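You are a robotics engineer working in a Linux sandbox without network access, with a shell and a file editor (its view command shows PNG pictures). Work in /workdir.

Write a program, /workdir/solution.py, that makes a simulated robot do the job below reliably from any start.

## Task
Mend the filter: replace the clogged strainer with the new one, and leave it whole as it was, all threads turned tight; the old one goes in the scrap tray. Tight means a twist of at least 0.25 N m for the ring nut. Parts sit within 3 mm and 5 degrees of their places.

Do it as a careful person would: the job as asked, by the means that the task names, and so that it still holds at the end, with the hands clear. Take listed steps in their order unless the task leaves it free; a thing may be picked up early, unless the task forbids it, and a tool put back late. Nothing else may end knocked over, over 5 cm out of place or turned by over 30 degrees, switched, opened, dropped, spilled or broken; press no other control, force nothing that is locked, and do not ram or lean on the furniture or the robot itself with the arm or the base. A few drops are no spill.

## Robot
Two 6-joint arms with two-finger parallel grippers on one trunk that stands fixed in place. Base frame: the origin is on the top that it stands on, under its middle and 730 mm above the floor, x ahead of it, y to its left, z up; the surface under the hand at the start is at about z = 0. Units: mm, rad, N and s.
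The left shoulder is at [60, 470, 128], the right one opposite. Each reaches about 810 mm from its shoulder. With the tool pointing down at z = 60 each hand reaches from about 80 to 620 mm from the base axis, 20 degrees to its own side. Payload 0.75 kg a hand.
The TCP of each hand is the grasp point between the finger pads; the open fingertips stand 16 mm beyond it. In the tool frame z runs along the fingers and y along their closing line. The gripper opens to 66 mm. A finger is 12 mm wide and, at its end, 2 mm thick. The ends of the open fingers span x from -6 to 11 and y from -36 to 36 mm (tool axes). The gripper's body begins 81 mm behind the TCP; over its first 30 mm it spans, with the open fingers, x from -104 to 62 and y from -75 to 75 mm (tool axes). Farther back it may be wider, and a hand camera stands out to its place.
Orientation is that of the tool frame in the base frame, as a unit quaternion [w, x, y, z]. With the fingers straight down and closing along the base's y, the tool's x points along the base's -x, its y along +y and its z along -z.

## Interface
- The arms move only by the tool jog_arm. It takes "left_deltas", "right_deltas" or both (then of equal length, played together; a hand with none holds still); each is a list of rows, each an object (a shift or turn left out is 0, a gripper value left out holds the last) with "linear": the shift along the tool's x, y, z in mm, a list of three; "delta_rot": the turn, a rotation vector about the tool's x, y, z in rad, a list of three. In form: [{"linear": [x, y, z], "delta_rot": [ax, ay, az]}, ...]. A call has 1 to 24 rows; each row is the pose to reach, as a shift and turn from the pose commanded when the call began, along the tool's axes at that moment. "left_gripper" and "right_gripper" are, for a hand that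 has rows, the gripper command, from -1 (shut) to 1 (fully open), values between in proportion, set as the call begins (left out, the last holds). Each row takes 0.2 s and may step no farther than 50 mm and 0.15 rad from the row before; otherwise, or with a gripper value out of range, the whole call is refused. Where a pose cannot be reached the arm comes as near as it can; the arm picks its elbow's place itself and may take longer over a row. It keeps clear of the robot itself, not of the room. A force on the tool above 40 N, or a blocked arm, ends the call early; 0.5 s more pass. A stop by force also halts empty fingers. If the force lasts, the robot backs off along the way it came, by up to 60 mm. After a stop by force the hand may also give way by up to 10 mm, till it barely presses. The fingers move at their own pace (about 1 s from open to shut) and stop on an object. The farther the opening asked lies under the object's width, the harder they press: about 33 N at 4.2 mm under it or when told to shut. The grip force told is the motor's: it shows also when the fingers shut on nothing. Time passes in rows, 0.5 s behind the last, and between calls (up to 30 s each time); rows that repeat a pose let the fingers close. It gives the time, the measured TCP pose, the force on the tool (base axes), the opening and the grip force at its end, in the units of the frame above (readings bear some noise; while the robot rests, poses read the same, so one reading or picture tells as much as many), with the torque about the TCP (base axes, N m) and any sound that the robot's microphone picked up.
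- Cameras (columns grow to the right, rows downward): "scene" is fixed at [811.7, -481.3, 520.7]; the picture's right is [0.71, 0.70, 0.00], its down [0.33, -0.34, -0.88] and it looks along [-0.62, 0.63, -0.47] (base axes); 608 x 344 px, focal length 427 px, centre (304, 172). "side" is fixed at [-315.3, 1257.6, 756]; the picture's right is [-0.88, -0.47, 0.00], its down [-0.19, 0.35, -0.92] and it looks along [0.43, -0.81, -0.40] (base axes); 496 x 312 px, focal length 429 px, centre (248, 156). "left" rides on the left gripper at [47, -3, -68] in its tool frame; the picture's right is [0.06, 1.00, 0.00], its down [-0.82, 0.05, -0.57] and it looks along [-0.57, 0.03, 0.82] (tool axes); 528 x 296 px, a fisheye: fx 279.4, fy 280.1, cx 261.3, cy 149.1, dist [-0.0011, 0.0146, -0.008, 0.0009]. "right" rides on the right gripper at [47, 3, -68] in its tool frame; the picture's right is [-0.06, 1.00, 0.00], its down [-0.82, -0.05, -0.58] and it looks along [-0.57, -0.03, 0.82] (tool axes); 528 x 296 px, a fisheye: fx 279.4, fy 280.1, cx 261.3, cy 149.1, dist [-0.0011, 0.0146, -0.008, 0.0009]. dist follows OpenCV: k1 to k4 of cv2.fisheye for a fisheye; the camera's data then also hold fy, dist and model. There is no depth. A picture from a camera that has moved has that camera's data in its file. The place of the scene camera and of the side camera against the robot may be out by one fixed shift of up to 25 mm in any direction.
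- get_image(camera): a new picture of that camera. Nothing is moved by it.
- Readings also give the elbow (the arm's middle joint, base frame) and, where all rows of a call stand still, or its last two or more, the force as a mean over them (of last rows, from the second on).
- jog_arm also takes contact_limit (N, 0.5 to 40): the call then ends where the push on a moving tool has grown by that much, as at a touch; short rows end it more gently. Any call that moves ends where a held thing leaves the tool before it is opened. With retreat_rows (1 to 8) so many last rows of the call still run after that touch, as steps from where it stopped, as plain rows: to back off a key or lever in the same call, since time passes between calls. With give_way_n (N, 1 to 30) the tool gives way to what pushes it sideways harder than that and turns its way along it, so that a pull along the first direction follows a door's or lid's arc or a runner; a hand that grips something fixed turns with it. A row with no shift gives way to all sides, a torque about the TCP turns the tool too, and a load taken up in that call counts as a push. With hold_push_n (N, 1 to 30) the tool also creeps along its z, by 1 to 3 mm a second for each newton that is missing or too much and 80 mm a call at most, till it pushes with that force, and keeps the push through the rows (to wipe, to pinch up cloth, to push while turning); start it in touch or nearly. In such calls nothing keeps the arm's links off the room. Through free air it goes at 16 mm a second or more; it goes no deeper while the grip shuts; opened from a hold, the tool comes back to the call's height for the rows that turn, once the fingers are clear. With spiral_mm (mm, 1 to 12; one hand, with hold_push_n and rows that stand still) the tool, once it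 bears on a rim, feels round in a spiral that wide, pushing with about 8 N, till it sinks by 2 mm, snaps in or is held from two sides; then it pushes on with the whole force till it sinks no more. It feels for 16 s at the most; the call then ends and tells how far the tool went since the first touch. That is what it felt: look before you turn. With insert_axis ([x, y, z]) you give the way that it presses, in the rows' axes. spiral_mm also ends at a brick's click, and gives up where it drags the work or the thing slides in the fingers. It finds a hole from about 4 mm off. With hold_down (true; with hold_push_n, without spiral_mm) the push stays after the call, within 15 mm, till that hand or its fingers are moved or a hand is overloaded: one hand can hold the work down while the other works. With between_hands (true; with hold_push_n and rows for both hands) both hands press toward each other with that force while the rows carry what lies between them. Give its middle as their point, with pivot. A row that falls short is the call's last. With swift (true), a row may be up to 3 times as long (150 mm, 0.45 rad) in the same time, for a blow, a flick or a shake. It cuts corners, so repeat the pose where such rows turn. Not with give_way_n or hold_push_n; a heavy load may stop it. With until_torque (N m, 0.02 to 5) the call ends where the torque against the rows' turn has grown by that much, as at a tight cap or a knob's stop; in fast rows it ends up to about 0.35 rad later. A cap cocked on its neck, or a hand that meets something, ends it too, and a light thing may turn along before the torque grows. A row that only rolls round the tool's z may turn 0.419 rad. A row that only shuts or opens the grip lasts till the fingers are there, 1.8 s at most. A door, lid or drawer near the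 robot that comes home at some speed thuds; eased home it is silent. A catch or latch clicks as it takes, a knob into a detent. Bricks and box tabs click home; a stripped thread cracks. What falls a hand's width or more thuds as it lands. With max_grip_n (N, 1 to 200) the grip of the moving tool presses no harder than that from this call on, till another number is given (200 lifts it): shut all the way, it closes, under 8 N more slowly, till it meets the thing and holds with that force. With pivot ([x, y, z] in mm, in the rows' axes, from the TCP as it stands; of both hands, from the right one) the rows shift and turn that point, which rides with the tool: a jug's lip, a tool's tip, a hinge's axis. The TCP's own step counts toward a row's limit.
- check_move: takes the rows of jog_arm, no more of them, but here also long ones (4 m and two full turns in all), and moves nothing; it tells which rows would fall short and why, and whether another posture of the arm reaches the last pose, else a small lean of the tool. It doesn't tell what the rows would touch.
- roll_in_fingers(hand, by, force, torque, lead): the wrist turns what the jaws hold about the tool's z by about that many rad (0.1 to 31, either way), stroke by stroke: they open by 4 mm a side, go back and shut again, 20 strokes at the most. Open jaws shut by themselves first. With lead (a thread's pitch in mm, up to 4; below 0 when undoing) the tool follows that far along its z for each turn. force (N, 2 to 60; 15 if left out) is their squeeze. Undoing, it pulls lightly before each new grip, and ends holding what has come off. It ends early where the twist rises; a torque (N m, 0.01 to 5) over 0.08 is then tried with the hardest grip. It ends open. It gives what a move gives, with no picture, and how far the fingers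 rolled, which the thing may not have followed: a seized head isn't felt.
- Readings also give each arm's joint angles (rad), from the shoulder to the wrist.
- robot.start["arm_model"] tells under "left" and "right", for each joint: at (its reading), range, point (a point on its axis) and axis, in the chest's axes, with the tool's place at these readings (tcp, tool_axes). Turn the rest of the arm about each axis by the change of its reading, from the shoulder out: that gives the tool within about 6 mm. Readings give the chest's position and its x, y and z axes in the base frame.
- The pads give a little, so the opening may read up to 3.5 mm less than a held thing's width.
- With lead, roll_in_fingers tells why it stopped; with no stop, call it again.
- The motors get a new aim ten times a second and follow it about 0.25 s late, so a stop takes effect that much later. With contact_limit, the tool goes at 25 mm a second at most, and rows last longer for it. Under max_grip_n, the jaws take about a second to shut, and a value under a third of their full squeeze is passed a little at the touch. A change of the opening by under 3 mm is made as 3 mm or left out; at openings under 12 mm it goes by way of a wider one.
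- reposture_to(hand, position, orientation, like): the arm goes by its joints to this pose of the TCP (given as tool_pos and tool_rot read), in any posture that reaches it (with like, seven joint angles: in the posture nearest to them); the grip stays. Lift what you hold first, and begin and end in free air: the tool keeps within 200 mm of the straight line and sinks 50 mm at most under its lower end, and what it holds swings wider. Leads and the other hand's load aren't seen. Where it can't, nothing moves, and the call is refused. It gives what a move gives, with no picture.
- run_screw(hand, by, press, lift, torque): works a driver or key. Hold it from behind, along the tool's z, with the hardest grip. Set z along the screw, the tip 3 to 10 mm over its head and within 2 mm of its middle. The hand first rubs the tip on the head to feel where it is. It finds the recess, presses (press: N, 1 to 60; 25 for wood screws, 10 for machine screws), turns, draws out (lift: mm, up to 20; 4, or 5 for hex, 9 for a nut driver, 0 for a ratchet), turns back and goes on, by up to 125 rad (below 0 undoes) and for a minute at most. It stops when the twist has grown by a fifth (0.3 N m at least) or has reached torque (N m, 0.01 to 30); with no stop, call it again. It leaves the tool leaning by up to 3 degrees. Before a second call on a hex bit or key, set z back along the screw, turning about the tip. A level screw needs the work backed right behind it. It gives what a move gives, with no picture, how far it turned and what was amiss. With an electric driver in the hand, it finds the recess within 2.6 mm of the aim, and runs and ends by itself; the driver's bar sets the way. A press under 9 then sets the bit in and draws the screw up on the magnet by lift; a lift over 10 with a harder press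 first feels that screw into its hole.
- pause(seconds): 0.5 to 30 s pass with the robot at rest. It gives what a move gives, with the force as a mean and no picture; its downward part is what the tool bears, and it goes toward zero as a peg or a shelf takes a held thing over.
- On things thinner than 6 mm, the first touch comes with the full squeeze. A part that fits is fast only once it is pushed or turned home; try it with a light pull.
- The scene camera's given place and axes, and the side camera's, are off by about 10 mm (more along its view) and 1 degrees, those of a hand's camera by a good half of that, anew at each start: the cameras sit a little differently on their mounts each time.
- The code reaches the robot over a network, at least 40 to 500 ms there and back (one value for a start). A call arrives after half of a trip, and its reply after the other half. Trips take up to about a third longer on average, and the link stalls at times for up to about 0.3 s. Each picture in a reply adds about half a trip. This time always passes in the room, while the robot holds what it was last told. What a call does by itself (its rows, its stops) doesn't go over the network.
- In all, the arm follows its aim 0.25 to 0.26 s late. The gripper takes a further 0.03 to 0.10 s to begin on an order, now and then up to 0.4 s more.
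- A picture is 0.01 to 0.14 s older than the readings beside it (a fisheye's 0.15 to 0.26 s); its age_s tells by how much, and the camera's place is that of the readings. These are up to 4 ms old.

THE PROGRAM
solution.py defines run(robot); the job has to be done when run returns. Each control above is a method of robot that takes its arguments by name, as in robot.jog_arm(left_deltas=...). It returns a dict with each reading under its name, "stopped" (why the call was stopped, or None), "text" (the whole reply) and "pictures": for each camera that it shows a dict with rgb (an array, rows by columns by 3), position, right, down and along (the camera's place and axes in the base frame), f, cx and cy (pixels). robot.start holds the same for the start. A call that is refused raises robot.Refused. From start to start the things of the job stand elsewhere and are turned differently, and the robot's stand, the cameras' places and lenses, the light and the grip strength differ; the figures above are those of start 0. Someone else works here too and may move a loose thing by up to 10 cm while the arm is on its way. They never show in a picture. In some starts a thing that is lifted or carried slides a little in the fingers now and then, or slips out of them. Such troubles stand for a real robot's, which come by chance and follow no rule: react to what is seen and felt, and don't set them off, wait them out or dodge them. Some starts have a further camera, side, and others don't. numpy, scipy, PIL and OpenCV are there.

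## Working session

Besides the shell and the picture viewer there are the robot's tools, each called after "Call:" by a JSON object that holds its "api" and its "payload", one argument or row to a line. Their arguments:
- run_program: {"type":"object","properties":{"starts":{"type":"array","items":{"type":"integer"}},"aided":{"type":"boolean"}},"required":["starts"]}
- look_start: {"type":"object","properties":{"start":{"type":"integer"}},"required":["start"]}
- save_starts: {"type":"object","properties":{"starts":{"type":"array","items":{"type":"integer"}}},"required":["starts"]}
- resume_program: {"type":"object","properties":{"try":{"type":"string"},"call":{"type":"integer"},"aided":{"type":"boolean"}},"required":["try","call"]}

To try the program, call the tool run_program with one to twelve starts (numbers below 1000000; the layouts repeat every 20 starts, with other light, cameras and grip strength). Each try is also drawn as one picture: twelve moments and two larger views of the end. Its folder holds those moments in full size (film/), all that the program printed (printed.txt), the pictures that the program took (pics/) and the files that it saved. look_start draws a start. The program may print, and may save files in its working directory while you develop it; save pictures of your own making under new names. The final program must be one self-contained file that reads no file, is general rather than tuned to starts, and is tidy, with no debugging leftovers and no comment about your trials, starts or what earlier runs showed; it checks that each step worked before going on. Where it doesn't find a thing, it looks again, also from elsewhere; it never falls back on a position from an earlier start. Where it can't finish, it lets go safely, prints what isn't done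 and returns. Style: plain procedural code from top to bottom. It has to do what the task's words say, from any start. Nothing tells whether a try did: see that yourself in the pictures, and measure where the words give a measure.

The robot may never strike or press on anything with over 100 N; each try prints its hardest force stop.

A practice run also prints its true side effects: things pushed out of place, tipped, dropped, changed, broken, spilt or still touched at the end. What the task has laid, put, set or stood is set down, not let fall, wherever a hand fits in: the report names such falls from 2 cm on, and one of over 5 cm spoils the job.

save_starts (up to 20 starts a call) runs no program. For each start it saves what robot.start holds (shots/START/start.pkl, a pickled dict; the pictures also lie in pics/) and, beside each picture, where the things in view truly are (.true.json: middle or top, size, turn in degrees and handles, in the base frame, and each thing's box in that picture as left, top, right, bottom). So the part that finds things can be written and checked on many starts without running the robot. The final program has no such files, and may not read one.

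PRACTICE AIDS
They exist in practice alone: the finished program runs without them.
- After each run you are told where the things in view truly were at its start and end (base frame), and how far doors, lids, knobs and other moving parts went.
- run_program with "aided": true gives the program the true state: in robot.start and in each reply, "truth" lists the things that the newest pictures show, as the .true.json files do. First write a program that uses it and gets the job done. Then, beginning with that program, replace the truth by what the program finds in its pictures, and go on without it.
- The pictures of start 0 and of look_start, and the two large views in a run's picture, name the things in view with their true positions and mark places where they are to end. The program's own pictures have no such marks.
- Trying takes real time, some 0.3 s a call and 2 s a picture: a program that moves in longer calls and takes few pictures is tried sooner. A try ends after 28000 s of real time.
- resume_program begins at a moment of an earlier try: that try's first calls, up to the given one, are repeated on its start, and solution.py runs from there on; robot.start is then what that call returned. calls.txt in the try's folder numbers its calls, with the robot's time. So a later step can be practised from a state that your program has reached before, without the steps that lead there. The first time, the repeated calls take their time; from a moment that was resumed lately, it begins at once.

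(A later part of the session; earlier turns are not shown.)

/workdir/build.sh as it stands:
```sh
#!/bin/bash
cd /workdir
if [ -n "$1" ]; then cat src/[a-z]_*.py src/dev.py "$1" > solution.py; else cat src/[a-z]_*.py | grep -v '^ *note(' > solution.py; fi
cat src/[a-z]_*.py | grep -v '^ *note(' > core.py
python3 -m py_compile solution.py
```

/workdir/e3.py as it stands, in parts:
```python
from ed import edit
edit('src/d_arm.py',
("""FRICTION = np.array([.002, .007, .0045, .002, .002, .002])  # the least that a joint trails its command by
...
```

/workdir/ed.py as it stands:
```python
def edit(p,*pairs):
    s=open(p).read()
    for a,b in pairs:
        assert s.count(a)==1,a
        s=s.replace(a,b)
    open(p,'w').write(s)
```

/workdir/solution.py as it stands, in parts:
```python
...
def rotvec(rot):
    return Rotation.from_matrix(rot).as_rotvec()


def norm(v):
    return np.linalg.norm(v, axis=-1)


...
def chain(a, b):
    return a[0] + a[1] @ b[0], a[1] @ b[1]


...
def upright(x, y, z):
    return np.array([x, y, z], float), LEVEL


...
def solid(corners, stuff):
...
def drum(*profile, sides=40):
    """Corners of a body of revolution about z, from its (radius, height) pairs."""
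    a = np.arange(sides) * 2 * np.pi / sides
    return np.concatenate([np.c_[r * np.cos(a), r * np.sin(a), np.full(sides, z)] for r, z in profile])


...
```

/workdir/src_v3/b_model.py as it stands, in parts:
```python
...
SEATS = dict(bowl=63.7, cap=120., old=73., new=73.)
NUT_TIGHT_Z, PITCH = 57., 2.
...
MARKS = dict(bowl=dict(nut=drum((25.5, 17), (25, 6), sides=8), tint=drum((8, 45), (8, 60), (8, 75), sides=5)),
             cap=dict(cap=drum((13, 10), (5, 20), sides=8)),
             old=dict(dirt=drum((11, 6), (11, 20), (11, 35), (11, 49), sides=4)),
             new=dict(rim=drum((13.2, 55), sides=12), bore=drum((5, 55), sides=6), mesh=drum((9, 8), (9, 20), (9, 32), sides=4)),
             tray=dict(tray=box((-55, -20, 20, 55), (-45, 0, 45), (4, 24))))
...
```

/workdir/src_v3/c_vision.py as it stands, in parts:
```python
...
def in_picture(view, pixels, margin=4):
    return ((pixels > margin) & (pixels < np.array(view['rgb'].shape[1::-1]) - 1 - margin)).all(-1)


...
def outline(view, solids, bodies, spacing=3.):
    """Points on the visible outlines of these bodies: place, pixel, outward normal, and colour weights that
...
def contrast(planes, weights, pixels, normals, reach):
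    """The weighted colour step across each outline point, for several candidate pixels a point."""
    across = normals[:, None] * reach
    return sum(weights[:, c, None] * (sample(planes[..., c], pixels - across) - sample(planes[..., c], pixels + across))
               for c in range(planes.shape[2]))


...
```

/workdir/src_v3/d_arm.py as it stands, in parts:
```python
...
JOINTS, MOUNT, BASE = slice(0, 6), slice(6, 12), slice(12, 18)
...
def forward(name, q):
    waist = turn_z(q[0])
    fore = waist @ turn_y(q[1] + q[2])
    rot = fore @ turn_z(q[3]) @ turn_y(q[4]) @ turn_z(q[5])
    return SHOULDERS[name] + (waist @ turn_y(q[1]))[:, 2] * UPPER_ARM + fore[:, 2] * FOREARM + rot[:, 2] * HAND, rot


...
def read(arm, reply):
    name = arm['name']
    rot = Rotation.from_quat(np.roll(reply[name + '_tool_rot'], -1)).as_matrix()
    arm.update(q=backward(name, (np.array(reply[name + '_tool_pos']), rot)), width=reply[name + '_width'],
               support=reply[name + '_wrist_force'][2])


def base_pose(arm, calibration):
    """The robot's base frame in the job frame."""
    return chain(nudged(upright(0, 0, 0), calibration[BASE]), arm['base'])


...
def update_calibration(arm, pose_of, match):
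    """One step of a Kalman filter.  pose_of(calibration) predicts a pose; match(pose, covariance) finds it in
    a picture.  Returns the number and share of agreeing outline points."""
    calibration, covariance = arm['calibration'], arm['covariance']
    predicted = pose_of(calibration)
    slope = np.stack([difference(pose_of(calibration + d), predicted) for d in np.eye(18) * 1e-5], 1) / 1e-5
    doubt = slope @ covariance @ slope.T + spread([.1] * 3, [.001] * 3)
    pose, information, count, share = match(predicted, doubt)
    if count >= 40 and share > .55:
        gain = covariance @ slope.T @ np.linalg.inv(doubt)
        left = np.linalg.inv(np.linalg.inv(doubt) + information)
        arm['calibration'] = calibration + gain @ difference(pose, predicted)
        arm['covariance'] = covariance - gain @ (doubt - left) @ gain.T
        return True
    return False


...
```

```bash
cd /workdir && cat src/g_nut.py src/h_run.py; echo ------; cat x9.py; cat src/dev.py
```

```text
# ---------------------------------------------------------------- the ring nut

STROKE = 2.6        # the wrist rolls between minus and plus this
NUT_GRIP_Z = 85.    # the tool's height at the nut; much lower, the hand would rub on the bowl
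NUT_CLEAR_Z = 110.  # here the fingertips are over the nut and cannot catch on it
TIGHT = .55         # N m at the wrist's motor, of which its own friction takes about .1


def beside_nut(arm):
    """The tool pose behind the bowl from which the nut is seen."""
    rot = hand_rot(heading_to(arm, np.zeros(3)))
    return 122 * UP + 70 * rot[:, 0], rot


def over_nut(arm, height):
    """The tool pose on the filter's axis at this height, rolled as the hand is now."""
    return height * UP, hand_rot(np.arctan2(*-tool_pose(arm)[1][1::-1, 0]))


def go_beside_nut(arms, arm, job):
    bring_in(arms, arm, job)
    travel(arm, job, beside_nut(arm), opening=OPEN)


def nut_height(arms, arm, job):
    go_beside_nut(arms, arm, job)
    if not spot(arm, job, 'bowl', look(arm, job)):
        find(arms, job, 'bowl', np.zeros(2))
        go_beside_nut(arms, arm, job)
    if not on_filter(job['bowl']):
        raise Trouble('the ring nut is not on the filter')
    return job['bowl'][0][2]


def roll(arm, to, rate, **options):
    """Roll the wrist to an angle.  Returns why it was stopped, if it was."""
    change = np.r_[np.zeros(5), to - arm['command'][5]]
    rows = int(np.ceil(abs(change[5]) / rate))
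    return send(arm, [arm['command'] + change * k / rows for k in range(1, rows + 1)], **options)


def let_go_of_nut(arm):
    release(arm, OPEN)
    move(arm, over_nut(arm, NUT_CLEAR_Z))


def grip_nut(arm, angle):
    """From over the nut, roll the open fingers to an angle, lower them round the nut and shut them.
    The hand will ride up or down with the nut, so it begins a little lower or higher."""
    height = NUT_GRIP_Z - np.sign(angle)
    roll(arm, angle, .4)
    for _ in range(3):
        settle(arm, (NUT_CLEAR_Z - 4) * UP, 1.2, 6.)
        move(arm, over_nut(arm, height + 2))
        settle(arm, height * UP, 1., 1.6)
        if tool_pose(arm)[0][2] < height + 3.5 and abs(set_fingers(arm, 0) - 56) < 3:
            return
        let_go_of_nut(arm)
    raise Trouble('the fingers do not get round the ring nut')


def twist(arm):
    """The torque with which the wrist turns the nut."""
    return STIFFNESS[5] * (arm['command'][5] - arm['q'][5])


def screw_off(arm, job):
    """Turn the nut back by half a turn more than its height asks for."""
    rise = max(SEATS['bowl'] - job['bowl'][0][2], 0) + PITCH / 2
    for _ in np.arange(0, rise, PITCH * STROKE / np.pi):
        grip_nut(arm, STROKE)
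        stopped = roll(arm, -STROKE, .3)
        note('unscrewed', arm)
        let_go_of_nut(arm)
        if stopped:
            return False
    job['bowl'] = upright(0, 0, SEATS['bowl'])
    return True


def screw_on(arm, job):
    """Turn the nut down under a light push, in ever shorter steps as it nears its seat.  True once it is tight."""
    turned = max(SEATS['bowl'] - job['bowl'][0][2], 0) / PITCH * 2 * np.pi
    job['bowl'] = upright(0, 0, NUT_TIGHT_Z + 2)
    while True:
        grip_nut(arm, -STROKE)
        send(arm, [at_ease(arm) + friction(arm['q']) * (0, 1.5, 1.5, 0, 0, 0)])
        most = 0.
        while arm['command'][5] < STROKE:
            step = .04 if twist(arm) > .25 else .13 if turned > 13 else .87
            stopped = roll(arm, arm['command'][5] + step, .2, **(dict(until_torque=.4) if step > .2 else {}))
            turned, most = turned + step, max(most, twist(arm))
            note('in %.2f' % turned, arm)
            slipping = most > .35 and (twist(arm) < most - .15 or norm(tool_pose(arm)[0][:2]) > 4)
            if stopped or slipping or most > TIGHT or turned > 40:
                return most > TIGHT - .1
        let_go_of_nut(arm)


def turn_nut(arms, job, action):
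    """Bring the fingers round the bowl from behind, do the action, and go back.  Returns whether the action
    worked and the height at which the nut is then seen."""
    arm = by_distance(arms, np.zeros(2))[0]
    nut_height(arms, arm, job)
    move(arm, over_nut(arm, 118))
    settle(arm, 118 * UP, 1.5, 4.)
    look(arm, job)
    try:
        worked = action(arm, job)
    finally:
        let_go_of_nut(arm)
        roll(arm, 0, .4)
        move(arm, (118 * UP, beside_nut(arm)[1]))
        move(arm, beside_nut(arm))
    return worked, nut_height(arms, arm, job)


def unscrew(arms, job):
    for _ in range(3):
        worked, height = turn_nut(arms, job, screw_off)
        if worked and height > SEATS['bowl'] - 1.5:
            return
    raise Trouble('the ring nut does not come loose')


def tighten(arms, job):
    """Screw the nut on until it is both tight and seen on its seat; if it jams on the way, begin again."""
    for _ in range(3):
        worked, height = turn_nut(arms, job, screw_on)
        if height > NUT_TIGHT_Z + 2:
            unscrew(arms, job)
        elif worked:
            return
    raise Trouble('the ring nut does not draw tight')


# ---------------------------------------------------------------- the job

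def next_carry(job):
    """The part to take next and its aim, or None if all are where they belong."""
    for body, aim in (('old', 'tray'), ('new', 'filter'), ('cap', 'filter'), ('bowl', 'filter')):
        if not arrived(job, body, aim):
            above = [other for other in stack(job) if PARTS.index(other) < PARTS.index(body)]
            if above and (aim == 'filter' or on_filter(job[body])):
                return above[0], STANDING
            return body, aim if standing(job[body]) else STANDING
    return None


def exchange(arms, job):
    """Take off bowl and cap, scrap the clogged strainer, and fit the new one, the cap and the bowl."""
    for body in PARTS:
        if body not in job:
            find(arms, job, body, np.zeros(2))
    for _ in range(14):
        if next_carry(job) is None:
            return
        body, aim = next_carry(job)
        carry(arms, job, body, aim)
        if (body, aim) == ('bowl', STANDING) and on_filter(job[body]) and job[body][0][2] < SEATS[body] + 2:
            unscrew(arms, job)
    raise Trouble('the parts do not get where they belong')


STEPS = [('find the parts', survey), ('unscrew the ring nut', unscrew),
         ('put the clogged strainer in the scrap tray and refit the filter with the new one', exchange),
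         ('tighten the ring nut', tighten)]


def new_job():
    """The poses of the things in the job frame; those of the tray and the new strainer are added when found."""
    return dict(board=upright(0, 0, 0), head=upright(0, 0, 0), leaflet=upright(0, 0, 0), bowl=upright(0, 0, NUT_TIGHT_Z),
                cap=upright(0, 0, SEATS['cap']), old=upright(0, 0, SEATS['old']))


def withdraw(arms, arm, job):
    """Set down what a hand still holds, open it and take it clear."""
    for body in list(arm['held']):
        try:
            put(arms, arm, job, body, STANDING)
        except Trouble:
            if arm['width'] > 8:
                creep(arm, raised(tool_pose(arm), -250), 0, 6)
                job[body] = chain(tool_pose(arm), arm['held'][body])
            release(arm, OPEN)
    if arm['width'] < OPEN - 3:
        release(arm, OPEN)
    rest(arm, job)


def run(robot):
    arms, job, steps = {name: new_arm(robot, name) for name in SHOULDERS}, new_job(), list(STEPS)
    for _ in range(4):
        try:
            while steps:
                steps[0][1](arms, job)
                steps.pop(0)
        except (Trouble, robot.Refused) as trouble:
            print(f'Could not {steps[0][0]}: {trouble}')
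        for arm in arms.values():
            try:
                withdraw(arms, arm, job)
            except (Trouble, robot.Refused) as trouble:
                print(f"The {arm['name']} hand is not clear: {trouble}")
        if not steps:
            return
    print('Not done:', '; '.join(what for what, _ in steps))
------
def run(robot): dev_run(robot,real_run)


# ---------------------------------------------------------------- DEV
import pickle, os, traceback, copy, time
np.set_printoptions(suppress=True,linewidth=200,precision=1,floatmode='fixed')
DEV=dict(views=[],calls=[],truth={},n=0,last=None,moves=[],F=None,ev=[],carries=0,arms={},step=0,turned=0)
LOG=open('log.txt','w')
def log(*a): print('#%d'%DEV['n'],*a,file=LOG,flush=True)
def keep_truth(t):
    for o in t or []:
        if 'centre' in o:
            was=DEV['truth'].get(o['name']); body=next((k for k,v in TN.items() if v==o['name']),o['name'])
            if was and body!='glass' and norm(np.subtract(was['centre'],o['centre']))>12 and was['centre'][2]<60 and o['centre'][2]<60 and not was.get('held') and not any(body in a['held'] for a in DEV['arms'].values()):
                ev('MOVED',body,np.array(was['centre'][:2])-DEV['F'][:2],np.array(o['centre'][:2])-DEV['F'][:2],'since',was['n'])
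            DEV['truth'][o['name']]=dict(o,n=DEV['n'],held=any(body in a['held'] for a in DEV['arms'].values()))
class Spy:
    def __init__(s,r):
        s.r=r; s.start=r.start; s.Refused=r.Refused; keep_truth(r.start.get('truth'))
        if DEV['F'] is None and 'filter head' in DEV['truth']: DEV['F']=np.array(DEV['truth']['filter head']['centre'])*[1,1,0]
    def __getattr__(s,k):
        def f(**kw):
            try: out=getattr(s.r,k)(**kw)
            except s.r.Refused as e:
                DEV['n']+=1; log('REFUSED',k,e); raise
            DEV['n']+=1; keep_truth(out.get('truth'))
            if 'clock' in out: DEV['last']=out
            DEV['calls'].append((k,{a:b for a,b in kw.items() if 'deltas' not in a},{a:b for a,b in out.items() if a not in('pictures','text')}))
            extra=[l for l in out['text'].split('\n') if l.strip() and not l.startswith(('left_','right_','left joints','right joints','clock','chest','taken','head','stops so far')) and not (k=='get_image' and l.startswith(('left','right')))]
            if extra or out.get('stopped'): log(k,'>>',extra,out.get('stopped'))
            return out
        return f
TN=dict(bowl='ring nut',glass='filter bowl',cap='swirl cap',old='clogged strainer',new='strainer',tray='scrap tray',head='filter head')
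TH=dict(bowl=10.4,glass=42,cap=12,old=27.5,new=27.5,tray=14,head=48.5)
def tr(*names):
    out=[]
    for n in names:
        o=DEV['truth'].get(TN[n])
        if o and DEV['F'] is not None: out.append('%s%s y%d t%d%s'%(n,np.array(o['centre'])-DEV['F']-[0,0,TH[n]],o['yaw'],o['tilt'],'' if o['n']==DEV['n'] else '(old)'))
    return ' '.join(out)
def bare(arm): return copy.deepcopy({k:x for k,x in arm.items() if k!='robot'})
_look=look
def look(arm,job,view=None):
    before=tool_pose(arm); v=_look(arm,job,view)
    DEV['views'].append(dict(view={k:x for k,x in v.items() if k!='planes'},arm=bare(arm),job=dict(job),n=DEV['n'],truth=dict(DEV['truth']),F=DEV['F']))
    d=difference(tool_pose(arm),before)
    log('look',len(DEV['views'])-1,arm['name'][0],v['placed'],'at',tool_pose(arm)[0],'corr',d[:3],np.degrees(d[3:]))
    return v
_spot=spot
def spot(arm,job,body,view,*a,**k):
    r=_spot(arm,job,body,view,*a,**k); log('spot',body,r,job[body][0] if body in job else None,tr(body)); return r
_follow=follow
def follow(arm,path,*a,**k):
    q0=arm['q'].copy(); c0=arm['command'].copy(); goal=tool_pose(arm,path[-1])
    try: _follow(arm,path,*a,**k)
    finally:
        DEV['moves'].append(dict(name=arm['name'],q0=q0,c0=c0,q=arm['q'].copy(),c=arm['command'].copy(),path=np.array(path),n=DEV['n'],held=list(arm['held']),k=k,F=DEV['last'][arm['name']+'_wrist_force']))
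        d=difference(tool_pose(arm),goal)
        log('  mv',arm['name'][0],len(path),'at',tool_pose(arm)[0],'miss',d[:3],'%.1f'%np.degrees(norm(d[3:])),'w',arm['width'],'Fz',DEV['last'][arm['name']+'_wrist_force'][2],tr(*arm['held']))
def note(what,*a):
    if what=='hold':
        body,prior,pose=a
        if pose is None or norm(pose[0]-prior[0])>2.5: ev('slid',body,None if pose is None else pose[0]-prior[0])
        log('hold',body,'prior',prior[0],np.degrees(prior[1][:2,2]),'seen',None if pose is None else (pose[0],np.degrees(pose[1][:2,2])),tr(body))
    elif isinstance(a[0],dict): arm=a[0]; DEV['turned']=what; log(what,'q5 %.2f lag'%arm['q'][5],(arm['command']-at_ease(arm))*1000,'M %.2f'%DEV['last'][arm['name']+'_moment'][2],'at',tool_pose(arm)[0],'w',arm['width'],*a[1:],tr('bowl','glass'))
    else: log(what,*a,tr(*[x for x in a if isinstance(x,str) and x in TN]))
def ev(*a): DEV['ev'].append('#%d '%DEV['n']+' '.join(map(str,a))); log('EVENT',*a)
def checkpoint(k,arms,job):
    pickle.dump(dict(arms={n:bare(a) for n,a in arms.items()},job=job,F=DEV['F'],n=DEV['n'],step=k),open('ck_%d.pkl'%DEV['n'],'wb')); log('checkpoint',k)
def restore(robot,run,n):
    st=pickle.load(open('/workdir/runs/%s/ck_%d.pkl'%(run,n),'rb')); DEV['F']=st['F']; DEV['n']=st['n']
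    for a in st['arms'].values(): a['robot']=robot
    DEV['arms']=st['arms']
    return st['arms'],st['job'],st['step']
_carry,_recover,_lower,_find,_pick,_screw_on,_nut_height=carry,recover,lower,find,pick,screw_on,nut_height
def carry(arms,job,body,aim):
    checkpoint(2,arms,job); log('CARRY',body,aim); DEV['carries']+=1; return _carry(arms,job,body,aim)
def recover(arms,arm,job,body):
    ev('DROP',body,'from',chain(tool_pose(arm),arm['held'][body])[0].round()); 
    try: _recover(arms,arm,job,body)
    finally: ev('->',tr(body))
def lower(arm,job,body,spin):
    r=_lower(arm,job,body,spin)
    if not r: ev('blocked',body)
    return r
def pick(arm,job,body,hold):
    log('pick',arm['name'],body,'lean %.0f'%np.degrees(np.arctan2(-hold[1][0,2],-hold[1][2,2]))); r=_pick(arm,job,body,hold)
    if not r: ev('nopick',body)
    return r
def find(arms,job,body,near):
    log('find',body,near); n=len(DEV['views']); _find(arms,job,body,near)
    if DEV['step']: ev('found',body,len(DEV['views'])-n)
def screw_on(arm,job):
    r=_screw_on(arm,job); ev('tight',r,'%.2f M%.2f'%(twist(arm),DEV['last'][arm['name']+'_moment'][2]),DEV['turned']); return r
def nut_height(*a):
    r=_nut_height(*a); log('nut_height',r,tr('bowl')); return r
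def wrap(k,step):
    def f(arms,job):
        DEV['arms']=arms; DEV['step']=k; checkpoint(k,arms,job); log('STEP',k)
        try: step(arms,job)
        except Exception: log(traceback.format_exc()); raise
    return f
STEPS[:]=[(w,wrap(k,f)) for k,(w,f) in enumerate(STEPS)]
real_run=run
def go_on(robot,arms,job,step):
    for _,f in STEPS[step:]: f(arms,job)
    for arm in arms.values(): withdraw(arms,arm,job)
def dev_run(robot,body):
    try: body(Spy(robot))
    except Exception as e: log(traceback.format_exc()); print('FAILED',repr(e),[f.name for f in traceback.extract_tb(e.__traceback__)][3:])
    print(DEV['carries'],'carries;','; '.join(DEV['ev'][:16]))
    pickle.dump(dict(views=DEV['views'],calls=DEV['calls'],moves=DEV['moves']),open('log.pkl','wb'))
def knock(arms,job,body,tilt,swing,xy,up=6):
    arm,hold=_choose(arms,job,body); bring_in(arms,arm,job); assert pick(arm,job,body,hold)
    places=sorted([p[0] for p in places_for(arms,job,body,STANDING)],key=lambda p:norm(p[:2]-xy))
    for foot in places:
        spin=(foot+(up+dict(bowl=33,cap=12,new=11,old=11)[body])*UP,turn_z(heading_to(arm,foot)+swing)@turn_y(tilt)); g=chain(spin,inverse(arm['held'][body]))
        if reachable(arm,g,.05) and reachable(arm,raised(g,60),.05) and clearance(arm,[g],scene_solids(without(job,'board')))>24: break
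    travel(arm,job,chain(spin,inverse(arm['held'][body]))); set_fingers(arm,OPEN); send(arm,[arm['command']]*6)
    recover(arms,arm,job,body); ev('seen',job[body][0]+job[body][1][:,2]*TH[body]-TH[body]*UP,np.degrees(np.arccos(job[body][1][2,2])).round())
def _choose(arms,job,body): return choose_grip(arms,job,body,STANDING)
def erect(arms,job,body):
    for _ in range(5):
        if standing(job[body]): break
        carry(arms,job,body,STANDING); ev('now',np.degrees(tilt_of(job[body])).round(),tr(body))
    ev('end',tr(body))
```

```bash
cd /workdir && cp -r src src_v4 && python3 - <<'EOF'
from ed import edit
edit('src/d_arm.py',("a picture.  Returns the number and share of agreeing outline points.","a picture.  Returns whether it was found."))
EOF
./build.sh && python3 - <<'EOF'
import ast,re,collections
src=open('/workdir/solution.py').read()
t=ast.parse(src)
names=[]
for n in t.body:
    if isinstance(n,(ast.FunctionDef,ast.ClassDef)): names.append(n.name)
    elif isinstance(n,ast.Assign):
        for tg in n.targets:
            names+= [x.id for x in ast.walk(tg) if isinstance(x,ast.Name)]
    elif isinstance(n,(ast.Import,ast.ImportFrom)):
        names+=[a.asname or a.name for a in n.names]
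loads=collections.Counter(x.id for x in ast.walk(t) if isinstance(x,ast.Name) and isinstance(x.ctx,ast.Load))
print('unused',[n for n in names if not loads[n]])
print('dups',[n for n,c in collections.Counter(names).items() if c>1])
import builtins
stores={x.id for x in ast.walk(t) if isinstance(x,ast.Name) and isinstance(x.ctx,ast.Store)}|{a.arg for x in ast.walk(t) if isinstance(x,ast.arguments) for a in x.args+x.kwonlyargs+([x.vararg] if x.vararg else [])+([x.kwarg] if x.kwarg else [])}|{x.name for x in ast.walk(t) if isinstance(x,(ast.FunctionDef,ast.ExceptHandler))}
print('undefined',[n for n in loads if n not in names and n not in stores and not hasattr(builtins,n)])
# unused locals / params
for f in [x for x in ast.walk(t) if isinstance(x,ast.FunctionDef)]:
    ld={x.id for x in ast.walk(f) if isinstance(x,ast.Name) and isinstance(x.ctx,ast.Load)}
    st={x.id for x in ast.walk(f) if isinstance(x,ast.Name) and isinstance(x.ctx,ast.Store)}|{a.arg for a in f.args.args}
    u=[s for s in st if s not in ld and s!='_']
    if u: print(f.name,u)
L=src.split('\n')
print(len(L),'lines; longest',max(map(len,L)), sum(len(l)>120 for l in L))
for i,l in enumerate(L):
    if l.startswith('# ------'): print(i,[L[i-3][:20],L[i-2],L[i-1]],l[-30:])
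print(re.findall(r'note\(|open\(|truth|pickle',src))
EOF
tail -c 300 solution.py | cat -A | tail -5
```

```text
unused ['run']
dups []
undefined []
align ['view']
1374 lines; longest 129 14
21 ['    """A held part h', '', ''] pairs of position and rotation
86 ['    return turn_z(he', '', ''] ---------------- convex solids
129 ['    return index, de', '', ''] -------- the things of the job
232 ['    return points', '', ''] nes to a hand camera's picture
480 ['    return lever @ n', '', ''] --------------------- the arms
704 ["    return arm['widt", '', ''] ------ looking and calibrating
757 ['    return view', '', ''] ----------- finding the things
886 ['    find(arms, job, ', '', ''] ------ taking and setting down
1168 ['        recover(arms', '', ''] ----------------- the ring nut
1302 ["    raise Trouble('t", '', ''] ---------------------- the job
[]
            except (Trouble, robot.Refused) as trouble:$
                print(f"The {arm['name']} hand is not clear: {trouble}")$
        if not steps:$
            return$
    print('Not done:', '; '.join(what for what, _ in steps))$
```

```bash
cd /workdir && awk 'length>120 {print FILENAME":"FNR": "$0}' src/[a-z]_*.py; grep -n "align(" src/[a-z]_*.py src/dev.py
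```

```text
src/b_model.py:11:     'leaflet': [solid([(x, y, z) for y in (-230, 230) for x, z in ((155, 0), (365, 0), (365, 270), (290, 270))], 'paper')],
src/b_model.py:21:     'bowl': [solid(drum((28.5, 0), (29.1, 2), (29.1, 21)), 'nut'), solid(drum((21.5, 21), (21.5, 90), (18, 94)), 'glass')],
src/b_model.py:49:              new=dict(rim=drum((13.2, 55), sides=12), bore=drum((5, 55), sides=6), mesh=drum((9, 8), (9, 20), (9, 32), sides=4)),
src/b_model.py:62: LANDMARKS = ([((0, 0, z), (.6, -.08, -.22)) for z in (131, 136, 141)] + [((0, 0, z), (.42, .14, .11)) for z in (98, 108)]
src/c_vision.py:85:     steps = sum(contrast(planes, weights, (pixels + along * d)[:, None] + normals[:, None] * offsets[:, None], normals, 1.)
src/c_vision.py:173:         points, _, normals, weights = outline(dict(view, camera=camera), world + carried(camera), ('board', 'head'), spacing)
src/c_vision.py:203:     gains = {stuff: np.nan_to_num(likeness(view['planes'], COLOURS[stuff]) - explained).clip(-.3) for stuff in MARKS[body]}
src/c_vision.py:208:         seen = {stuff: project(view, places[:, None] + height * UP + points @ rot.T) for stuff, points in MARKS[body].items()}
src/c_vision.py:209:         return np.hstack([sample(gains[stuff], pixels) * in_picture(view, pixels, 0) for stuff, pixels in seen.items()]).mean(1)
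src/c_vision.py:221:                 scores[np.ix_([norm(rotvec(r @ rots[rot].T)) < .9 for r in rots], norm(places - places[place]) < 20)] = 0
src/c_vision.py:236:         pose, _, count, share = align(view, view['planes'], outline_at, guess, guess, doubt(guess), (reach, 6, 4, 3, 2.5))
src/d_arm.py:77:     return chain(base_pose(arm, calibration), forward(arm['name'], (arm['q'] if q is None else q) + calibration[JOINTS]))
src/d_arm.py:137:         options[name + '_deltas'] = [dict(linear=shift.tolist(), delta_rot=rotvec(rot).tolist()) for shift, rot in steps]
src/h_run.py:36:     return dict(board=upright(0, 0, 0), head=upright(0, 0, 0), leaflet=upright(0, 0, 0), bowl=upright(0, 0, NUT_TIGHT_Z),
src/c_vision.py:94:def align(view, planes, outline_at, pose, prior, covariance, reaches):
src/c_vision.py:164:    return align(view, grey, outline_at, start, mount, covariance, (8, 5, 3, 2.5))
src/c_vision.py:188:    return align(view, view['planes'], outline_at, start, prior, covariance, reaches)
src/c_vision.py:236:        pose, _, count, share = align(view, view['planes'], outline_at, guess, guess, doubt(guess), (reach, 6, 4, 3, 2.5))
```

```bash
cd /workdir && python3 - <<'EOF'
from ed import edit
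edit('src/b_model.py',
 ("""    'leaflet': [solid([(x, y, z) for y in (-230, 230) for x, z in ((155, 0), (365, 0), (365, 270), (290, 270))], 'paper')],""",
  """    'leaflet': [solid([(x, y, z) for y in (-230, 230) for x, z in ((155, 0), (365, 0), (365, 270), (290, 270))],
                      'paper')],"""),
 ("""(29.1, 21)), 'nut'), solid(drum((21.5, 21)""","""(29.1, 21)), 'nut'),
             solid(drum((21.5, 21)"""),
 ("""sides=6), mesh=drum((9, 8)""","""sides=6),
                      mesh=drum((9, 8)"""),
 ("""for z in (131, 136, 141)] + [((0, 0, z)""","""for z in (131, 136, 141)]
             + [((0, 0, z)"""))
edit('src/c_vision.py',
 ("""    steps = sum(contrast(planes, weights, (pixels + along * d)[:, None] + normals[:, None] * offsets[:, None], normals, 1.)
                for d in (-1, 0, 1)) / 3""",
  """    trials = pixels[:, None] + normals[:, None] * offsets[:, None]
    steps = sum(contrast(planes, weights, trials + along[:, None] * d, normals, 1.) for d in (-1, 0, 1)) / 3"""),
 ("""        points, _, normals, weights = outline(dict(view, camera=camera), world + carried(camera), ('board', 'head'), spacing)""",
  """        solids = world + carried(camera)
        points, _, normals, weights = outline(dict(view, camera=camera), solids, ('board', 'head'), spacing)"""),
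 ("""- explained).clip(-.3) for stuff in MARKS[body]}""","""- explained).clip(-.3)
             for stuff in MARKS[body]}"""),
 ("""points @ rot.T) for stuff, points in MARKS[body].items()}""","""points @ rot.T)
                for stuff, points in MARKS[body].items()}"""),
 ("""in_picture(view, pixels, 0) for stuff, pixels in seen.items()]).mean(1)""","""in_picture(view, pixels, 0)
                          for stuff, pixels in seen.items()]).mean(1)"""),
 ("""                scores[np.ix_([norm(rotvec(r @ rots[rot].T)) < .9 for r in rots], norm(places - places[place]) < 20)] = 0""",
  """                alike = [norm(rotvec(other @ rots[rot].T)) < .9 for other in rots]
                scores[np.ix_(alike, norm(places - places[place]) < 20)] = 0"""),
 ("def align(view, planes,","def align(planes,"),
 ("align(view, grey,","align(grey,"),
 ("align(view, view['planes'], outline_at, start","align(view['planes'], outline_at, start"),
 ("align(view, view['planes'], outline_at, guess","align(view['planes'], outline_at, guess"))
edit('src/d_arm.py',
 ("""    return chain(base_pose(arm, calibration), forward(arm['name'], (arm['q'] if q is None else q) + calibration[JOINTS]))""",
  """    q = arm['q'] if q is None else q
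    return chain(base_pose(arm, calibration), forward(arm['name'], q + calibration[JOINTS]))"""),
 ("""delta_rot=rotvec(rot).tolist()) for shift, rot in steps]""","""delta_rot=rotvec(rot).tolist())
                                     for shift, rot in steps]"""))
edit('src/h_run.py',
 ("""    return dict(board=upright(0, 0, 0), head=upright(0, 0, 0), leaflet=upright(0, 0, 0), bowl=upright(0, 0, NUT_TIGHT_Z),
                cap=upright(0, 0, SEATS['cap']), old=upright(0, 0, SEATS['old']))""",
  """    heights = dict(board=0, head=0, leaflet=0, bowl=NUT_TIGHT_Z, cap=SEATS['cap'], old=SEATS['old'])
    return {body: upright(0, 0, z) for body, z in heights.items()}"""))
EOF
./build.sh && awk 'length>120 {print FILENAME":"FNR": "$0}' solution.py; grep -c 'note(' solution.py; diff <(cat src_v4/[a-z]_*.py) <(cat src/[a-z]_*.py) | head -120; python3 -c "import solution"
```

```text
0
140c140,141
<     'leaflet': [solid([(x, y, z) for y in (-230, 230) for x, z in ((155, 0), (365, 0), (365, 270), (290, 270))], 'paper')],
---
>     'leaflet': [solid([(x, y, z) for y in (-230, 230) for x, z in ((155, 0), (365, 0), (365, 270), (290, 270))],
>                       'paper')],
150c151,152
<     'bowl': [solid(drum((28.5, 0), (29.1, 2), (29.1, 21)), 'nut'), solid(drum((21.5, 21), (21.5, 90), (18, 94)), 'glass')],
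---
>     'bowl': [solid(drum((28.5, 0), (29.1, 2), (29.1, 21)), 'nut'),
>              solid(drum((21.5, 21), (21.5, 90), (18, 94)), 'glass')],
178c180,181
<              new=dict(rim=drum((13.2, 55), sides=12), bore=drum((5, 55), sides=6), mesh=drum((9, 8), (9, 20), (9, 32), sides=4)),
---
>              new=dict(rim=drum((13.2, 55), sides=12), bore=drum((5, 55), sides=6),
>                       mesh=drum((9, 8), (9, 20), (9, 32), sides=4)),
191c194,195
< LANDMARKS = ([((0, 0, z), (.6, -.08, -.22)) for z in (131, 136, 141)] + [((0, 0, z), (.42, .14, .11)) for z in (98, 108)]
---
> LANDMARKS = ([((0, 0, z), (.6, -.08, -.22)) for z in (131, 136, 141)]
>              + [((0, 0, z), (.42, .14, .11)) for z in (98, 108)]
317,318c321,322
<     steps = sum(contrast(planes, weights, (pixels + along * d)[:, None] + normals[:, None] * offsets[:, None], normals, 1.)
<                 for d in (-1, 0, 1)) / 3
---
>     trials = pixels[:, None] + normals[:, None] * offsets[:, None]
>     steps = sum(contrast(planes, weights, trials + along[:, None] * d, normals, 1.) for d in (-1, 0, 1)) / 3
326c330
< def align(view, planes, outline_at, pose, prior, covariance, reaches):
---
> def align(planes, outline_at, pose, prior, covariance, reaches):
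396c400
<     return align(view, grey, outline_at, start, mount, covariance, (8, 5, 3, 2.5))
---
>     return align(grey, outline_at, start, mount, covariance, (8, 5, 3, 2.5))
405c409,410
<         points, _, normals, weights = outline(dict(view, camera=camera), world + carried(camera), ('board', 'head'), spacing)
---
>         solids = world + carried(camera)
>         points, _, normals, weights = outline(dict(view, camera=camera), solids, ('board', 'head'), spacing)
420c425
<     return align(view, view['planes'], outline_at, start, prior, covariance, reaches)
---
>     return align(view['planes'], outline_at, start, prior, covariance, reaches)
435c440,441
<     gains = {stuff: np.nan_to_num(likeness(view['planes'], COLOURS[stuff]) - explained).clip(-.3) for stuff in MARKS[body]}
---
>     gains = {stuff: np.nan_to_num(likeness(view['planes'], COLOURS[stuff]) - explained).clip(-.3)
>              for stuff in MARKS[body]}
440,441c446,449
<         seen = {stuff: project(view, places[:, None] + height * UP + points @ rot.T) for stuff, points in MARKS[body].items()}
<         return np.hstack([sample(gains[stuff], pixels) * in_picture(view, pixels, 0) for stuff, pixels in seen.items()]).mean(1)
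---
>         seen = {stuff: project(view, places[:, None] + height * UP + points @ rot.T)
>                 for stuff, points in MARKS[body].items()}
>         return np.hstack([sample(gains[stuff], pixels) * in_picture(view, pixels, 0)
>                           for stuff, pixels in seen.items()]).mean(1)
453c461,462
<                 scores[np.ix_([norm(rotvec(r @ rots[rot].T)) < .9 for r in rots], norm(places - places[place]) < 20)] = 0
---
>                 alike = [norm(rotvec(other @ rots[rot].T)) < .9 for other in rots]
>                 scores[np.ix_(alike, norm(places - places[place]) < 20)] = 0
468c477
<         pose, _, count, share = align(view, view['planes'], outline_at, guess, guess, doubt(guess), (reach, 6, 4, 3, 2.5))
---
>         pose, _, count, share = align(view['planes'], outline_at, guess, guess, doubt(guess), (reach, 6, 4, 3, 2.5))
557c566,567
<     return chain(base_pose(arm, calibration), forward(arm['name'], (arm['q'] if q is None else q) + calibration[JOINTS]))
---
>     q = arm['q'] if q is None else q
>     return chain(base_pose(arm, calibration), forward(arm['name'], q + calibration[JOINTS]))
617c627,628
<         options[name + '_deltas'] = [dict(linear=shift.tolist(), delta_rot=rotvec(rot).tolist()) for shift, rot in steps]
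---
>         options[name + '_deltas'] = [dict(linear=shift.tolist(), delta_rot=rotvec(rot).tolist())
>                                      for shift, rot in steps]
709c720
<     a picture.  Returns the number and share of agreeing outline points."""
---
>     a picture.  Returns whether it was found."""
1342,1343c1353,1354
<     return dict(board=upright(0, 0, 0), head=upright(0, 0, 0), leaflet=upright(0, 0, 0), bowl=upright(0, 0, NUT_TIGHT_Z),
<                 cap=upright(0, 0, SEATS['cap']), old=upright(0, 0, SEATS['old']))
---
>     heights = dict(board=0, head=0, leaflet=0, bowl=NUT_TIGHT_Z, cap=SEATS['cap'], old=SEATS['old'])
>     return {body: upright(0, 0, z) for body, z in heights.items()}
```

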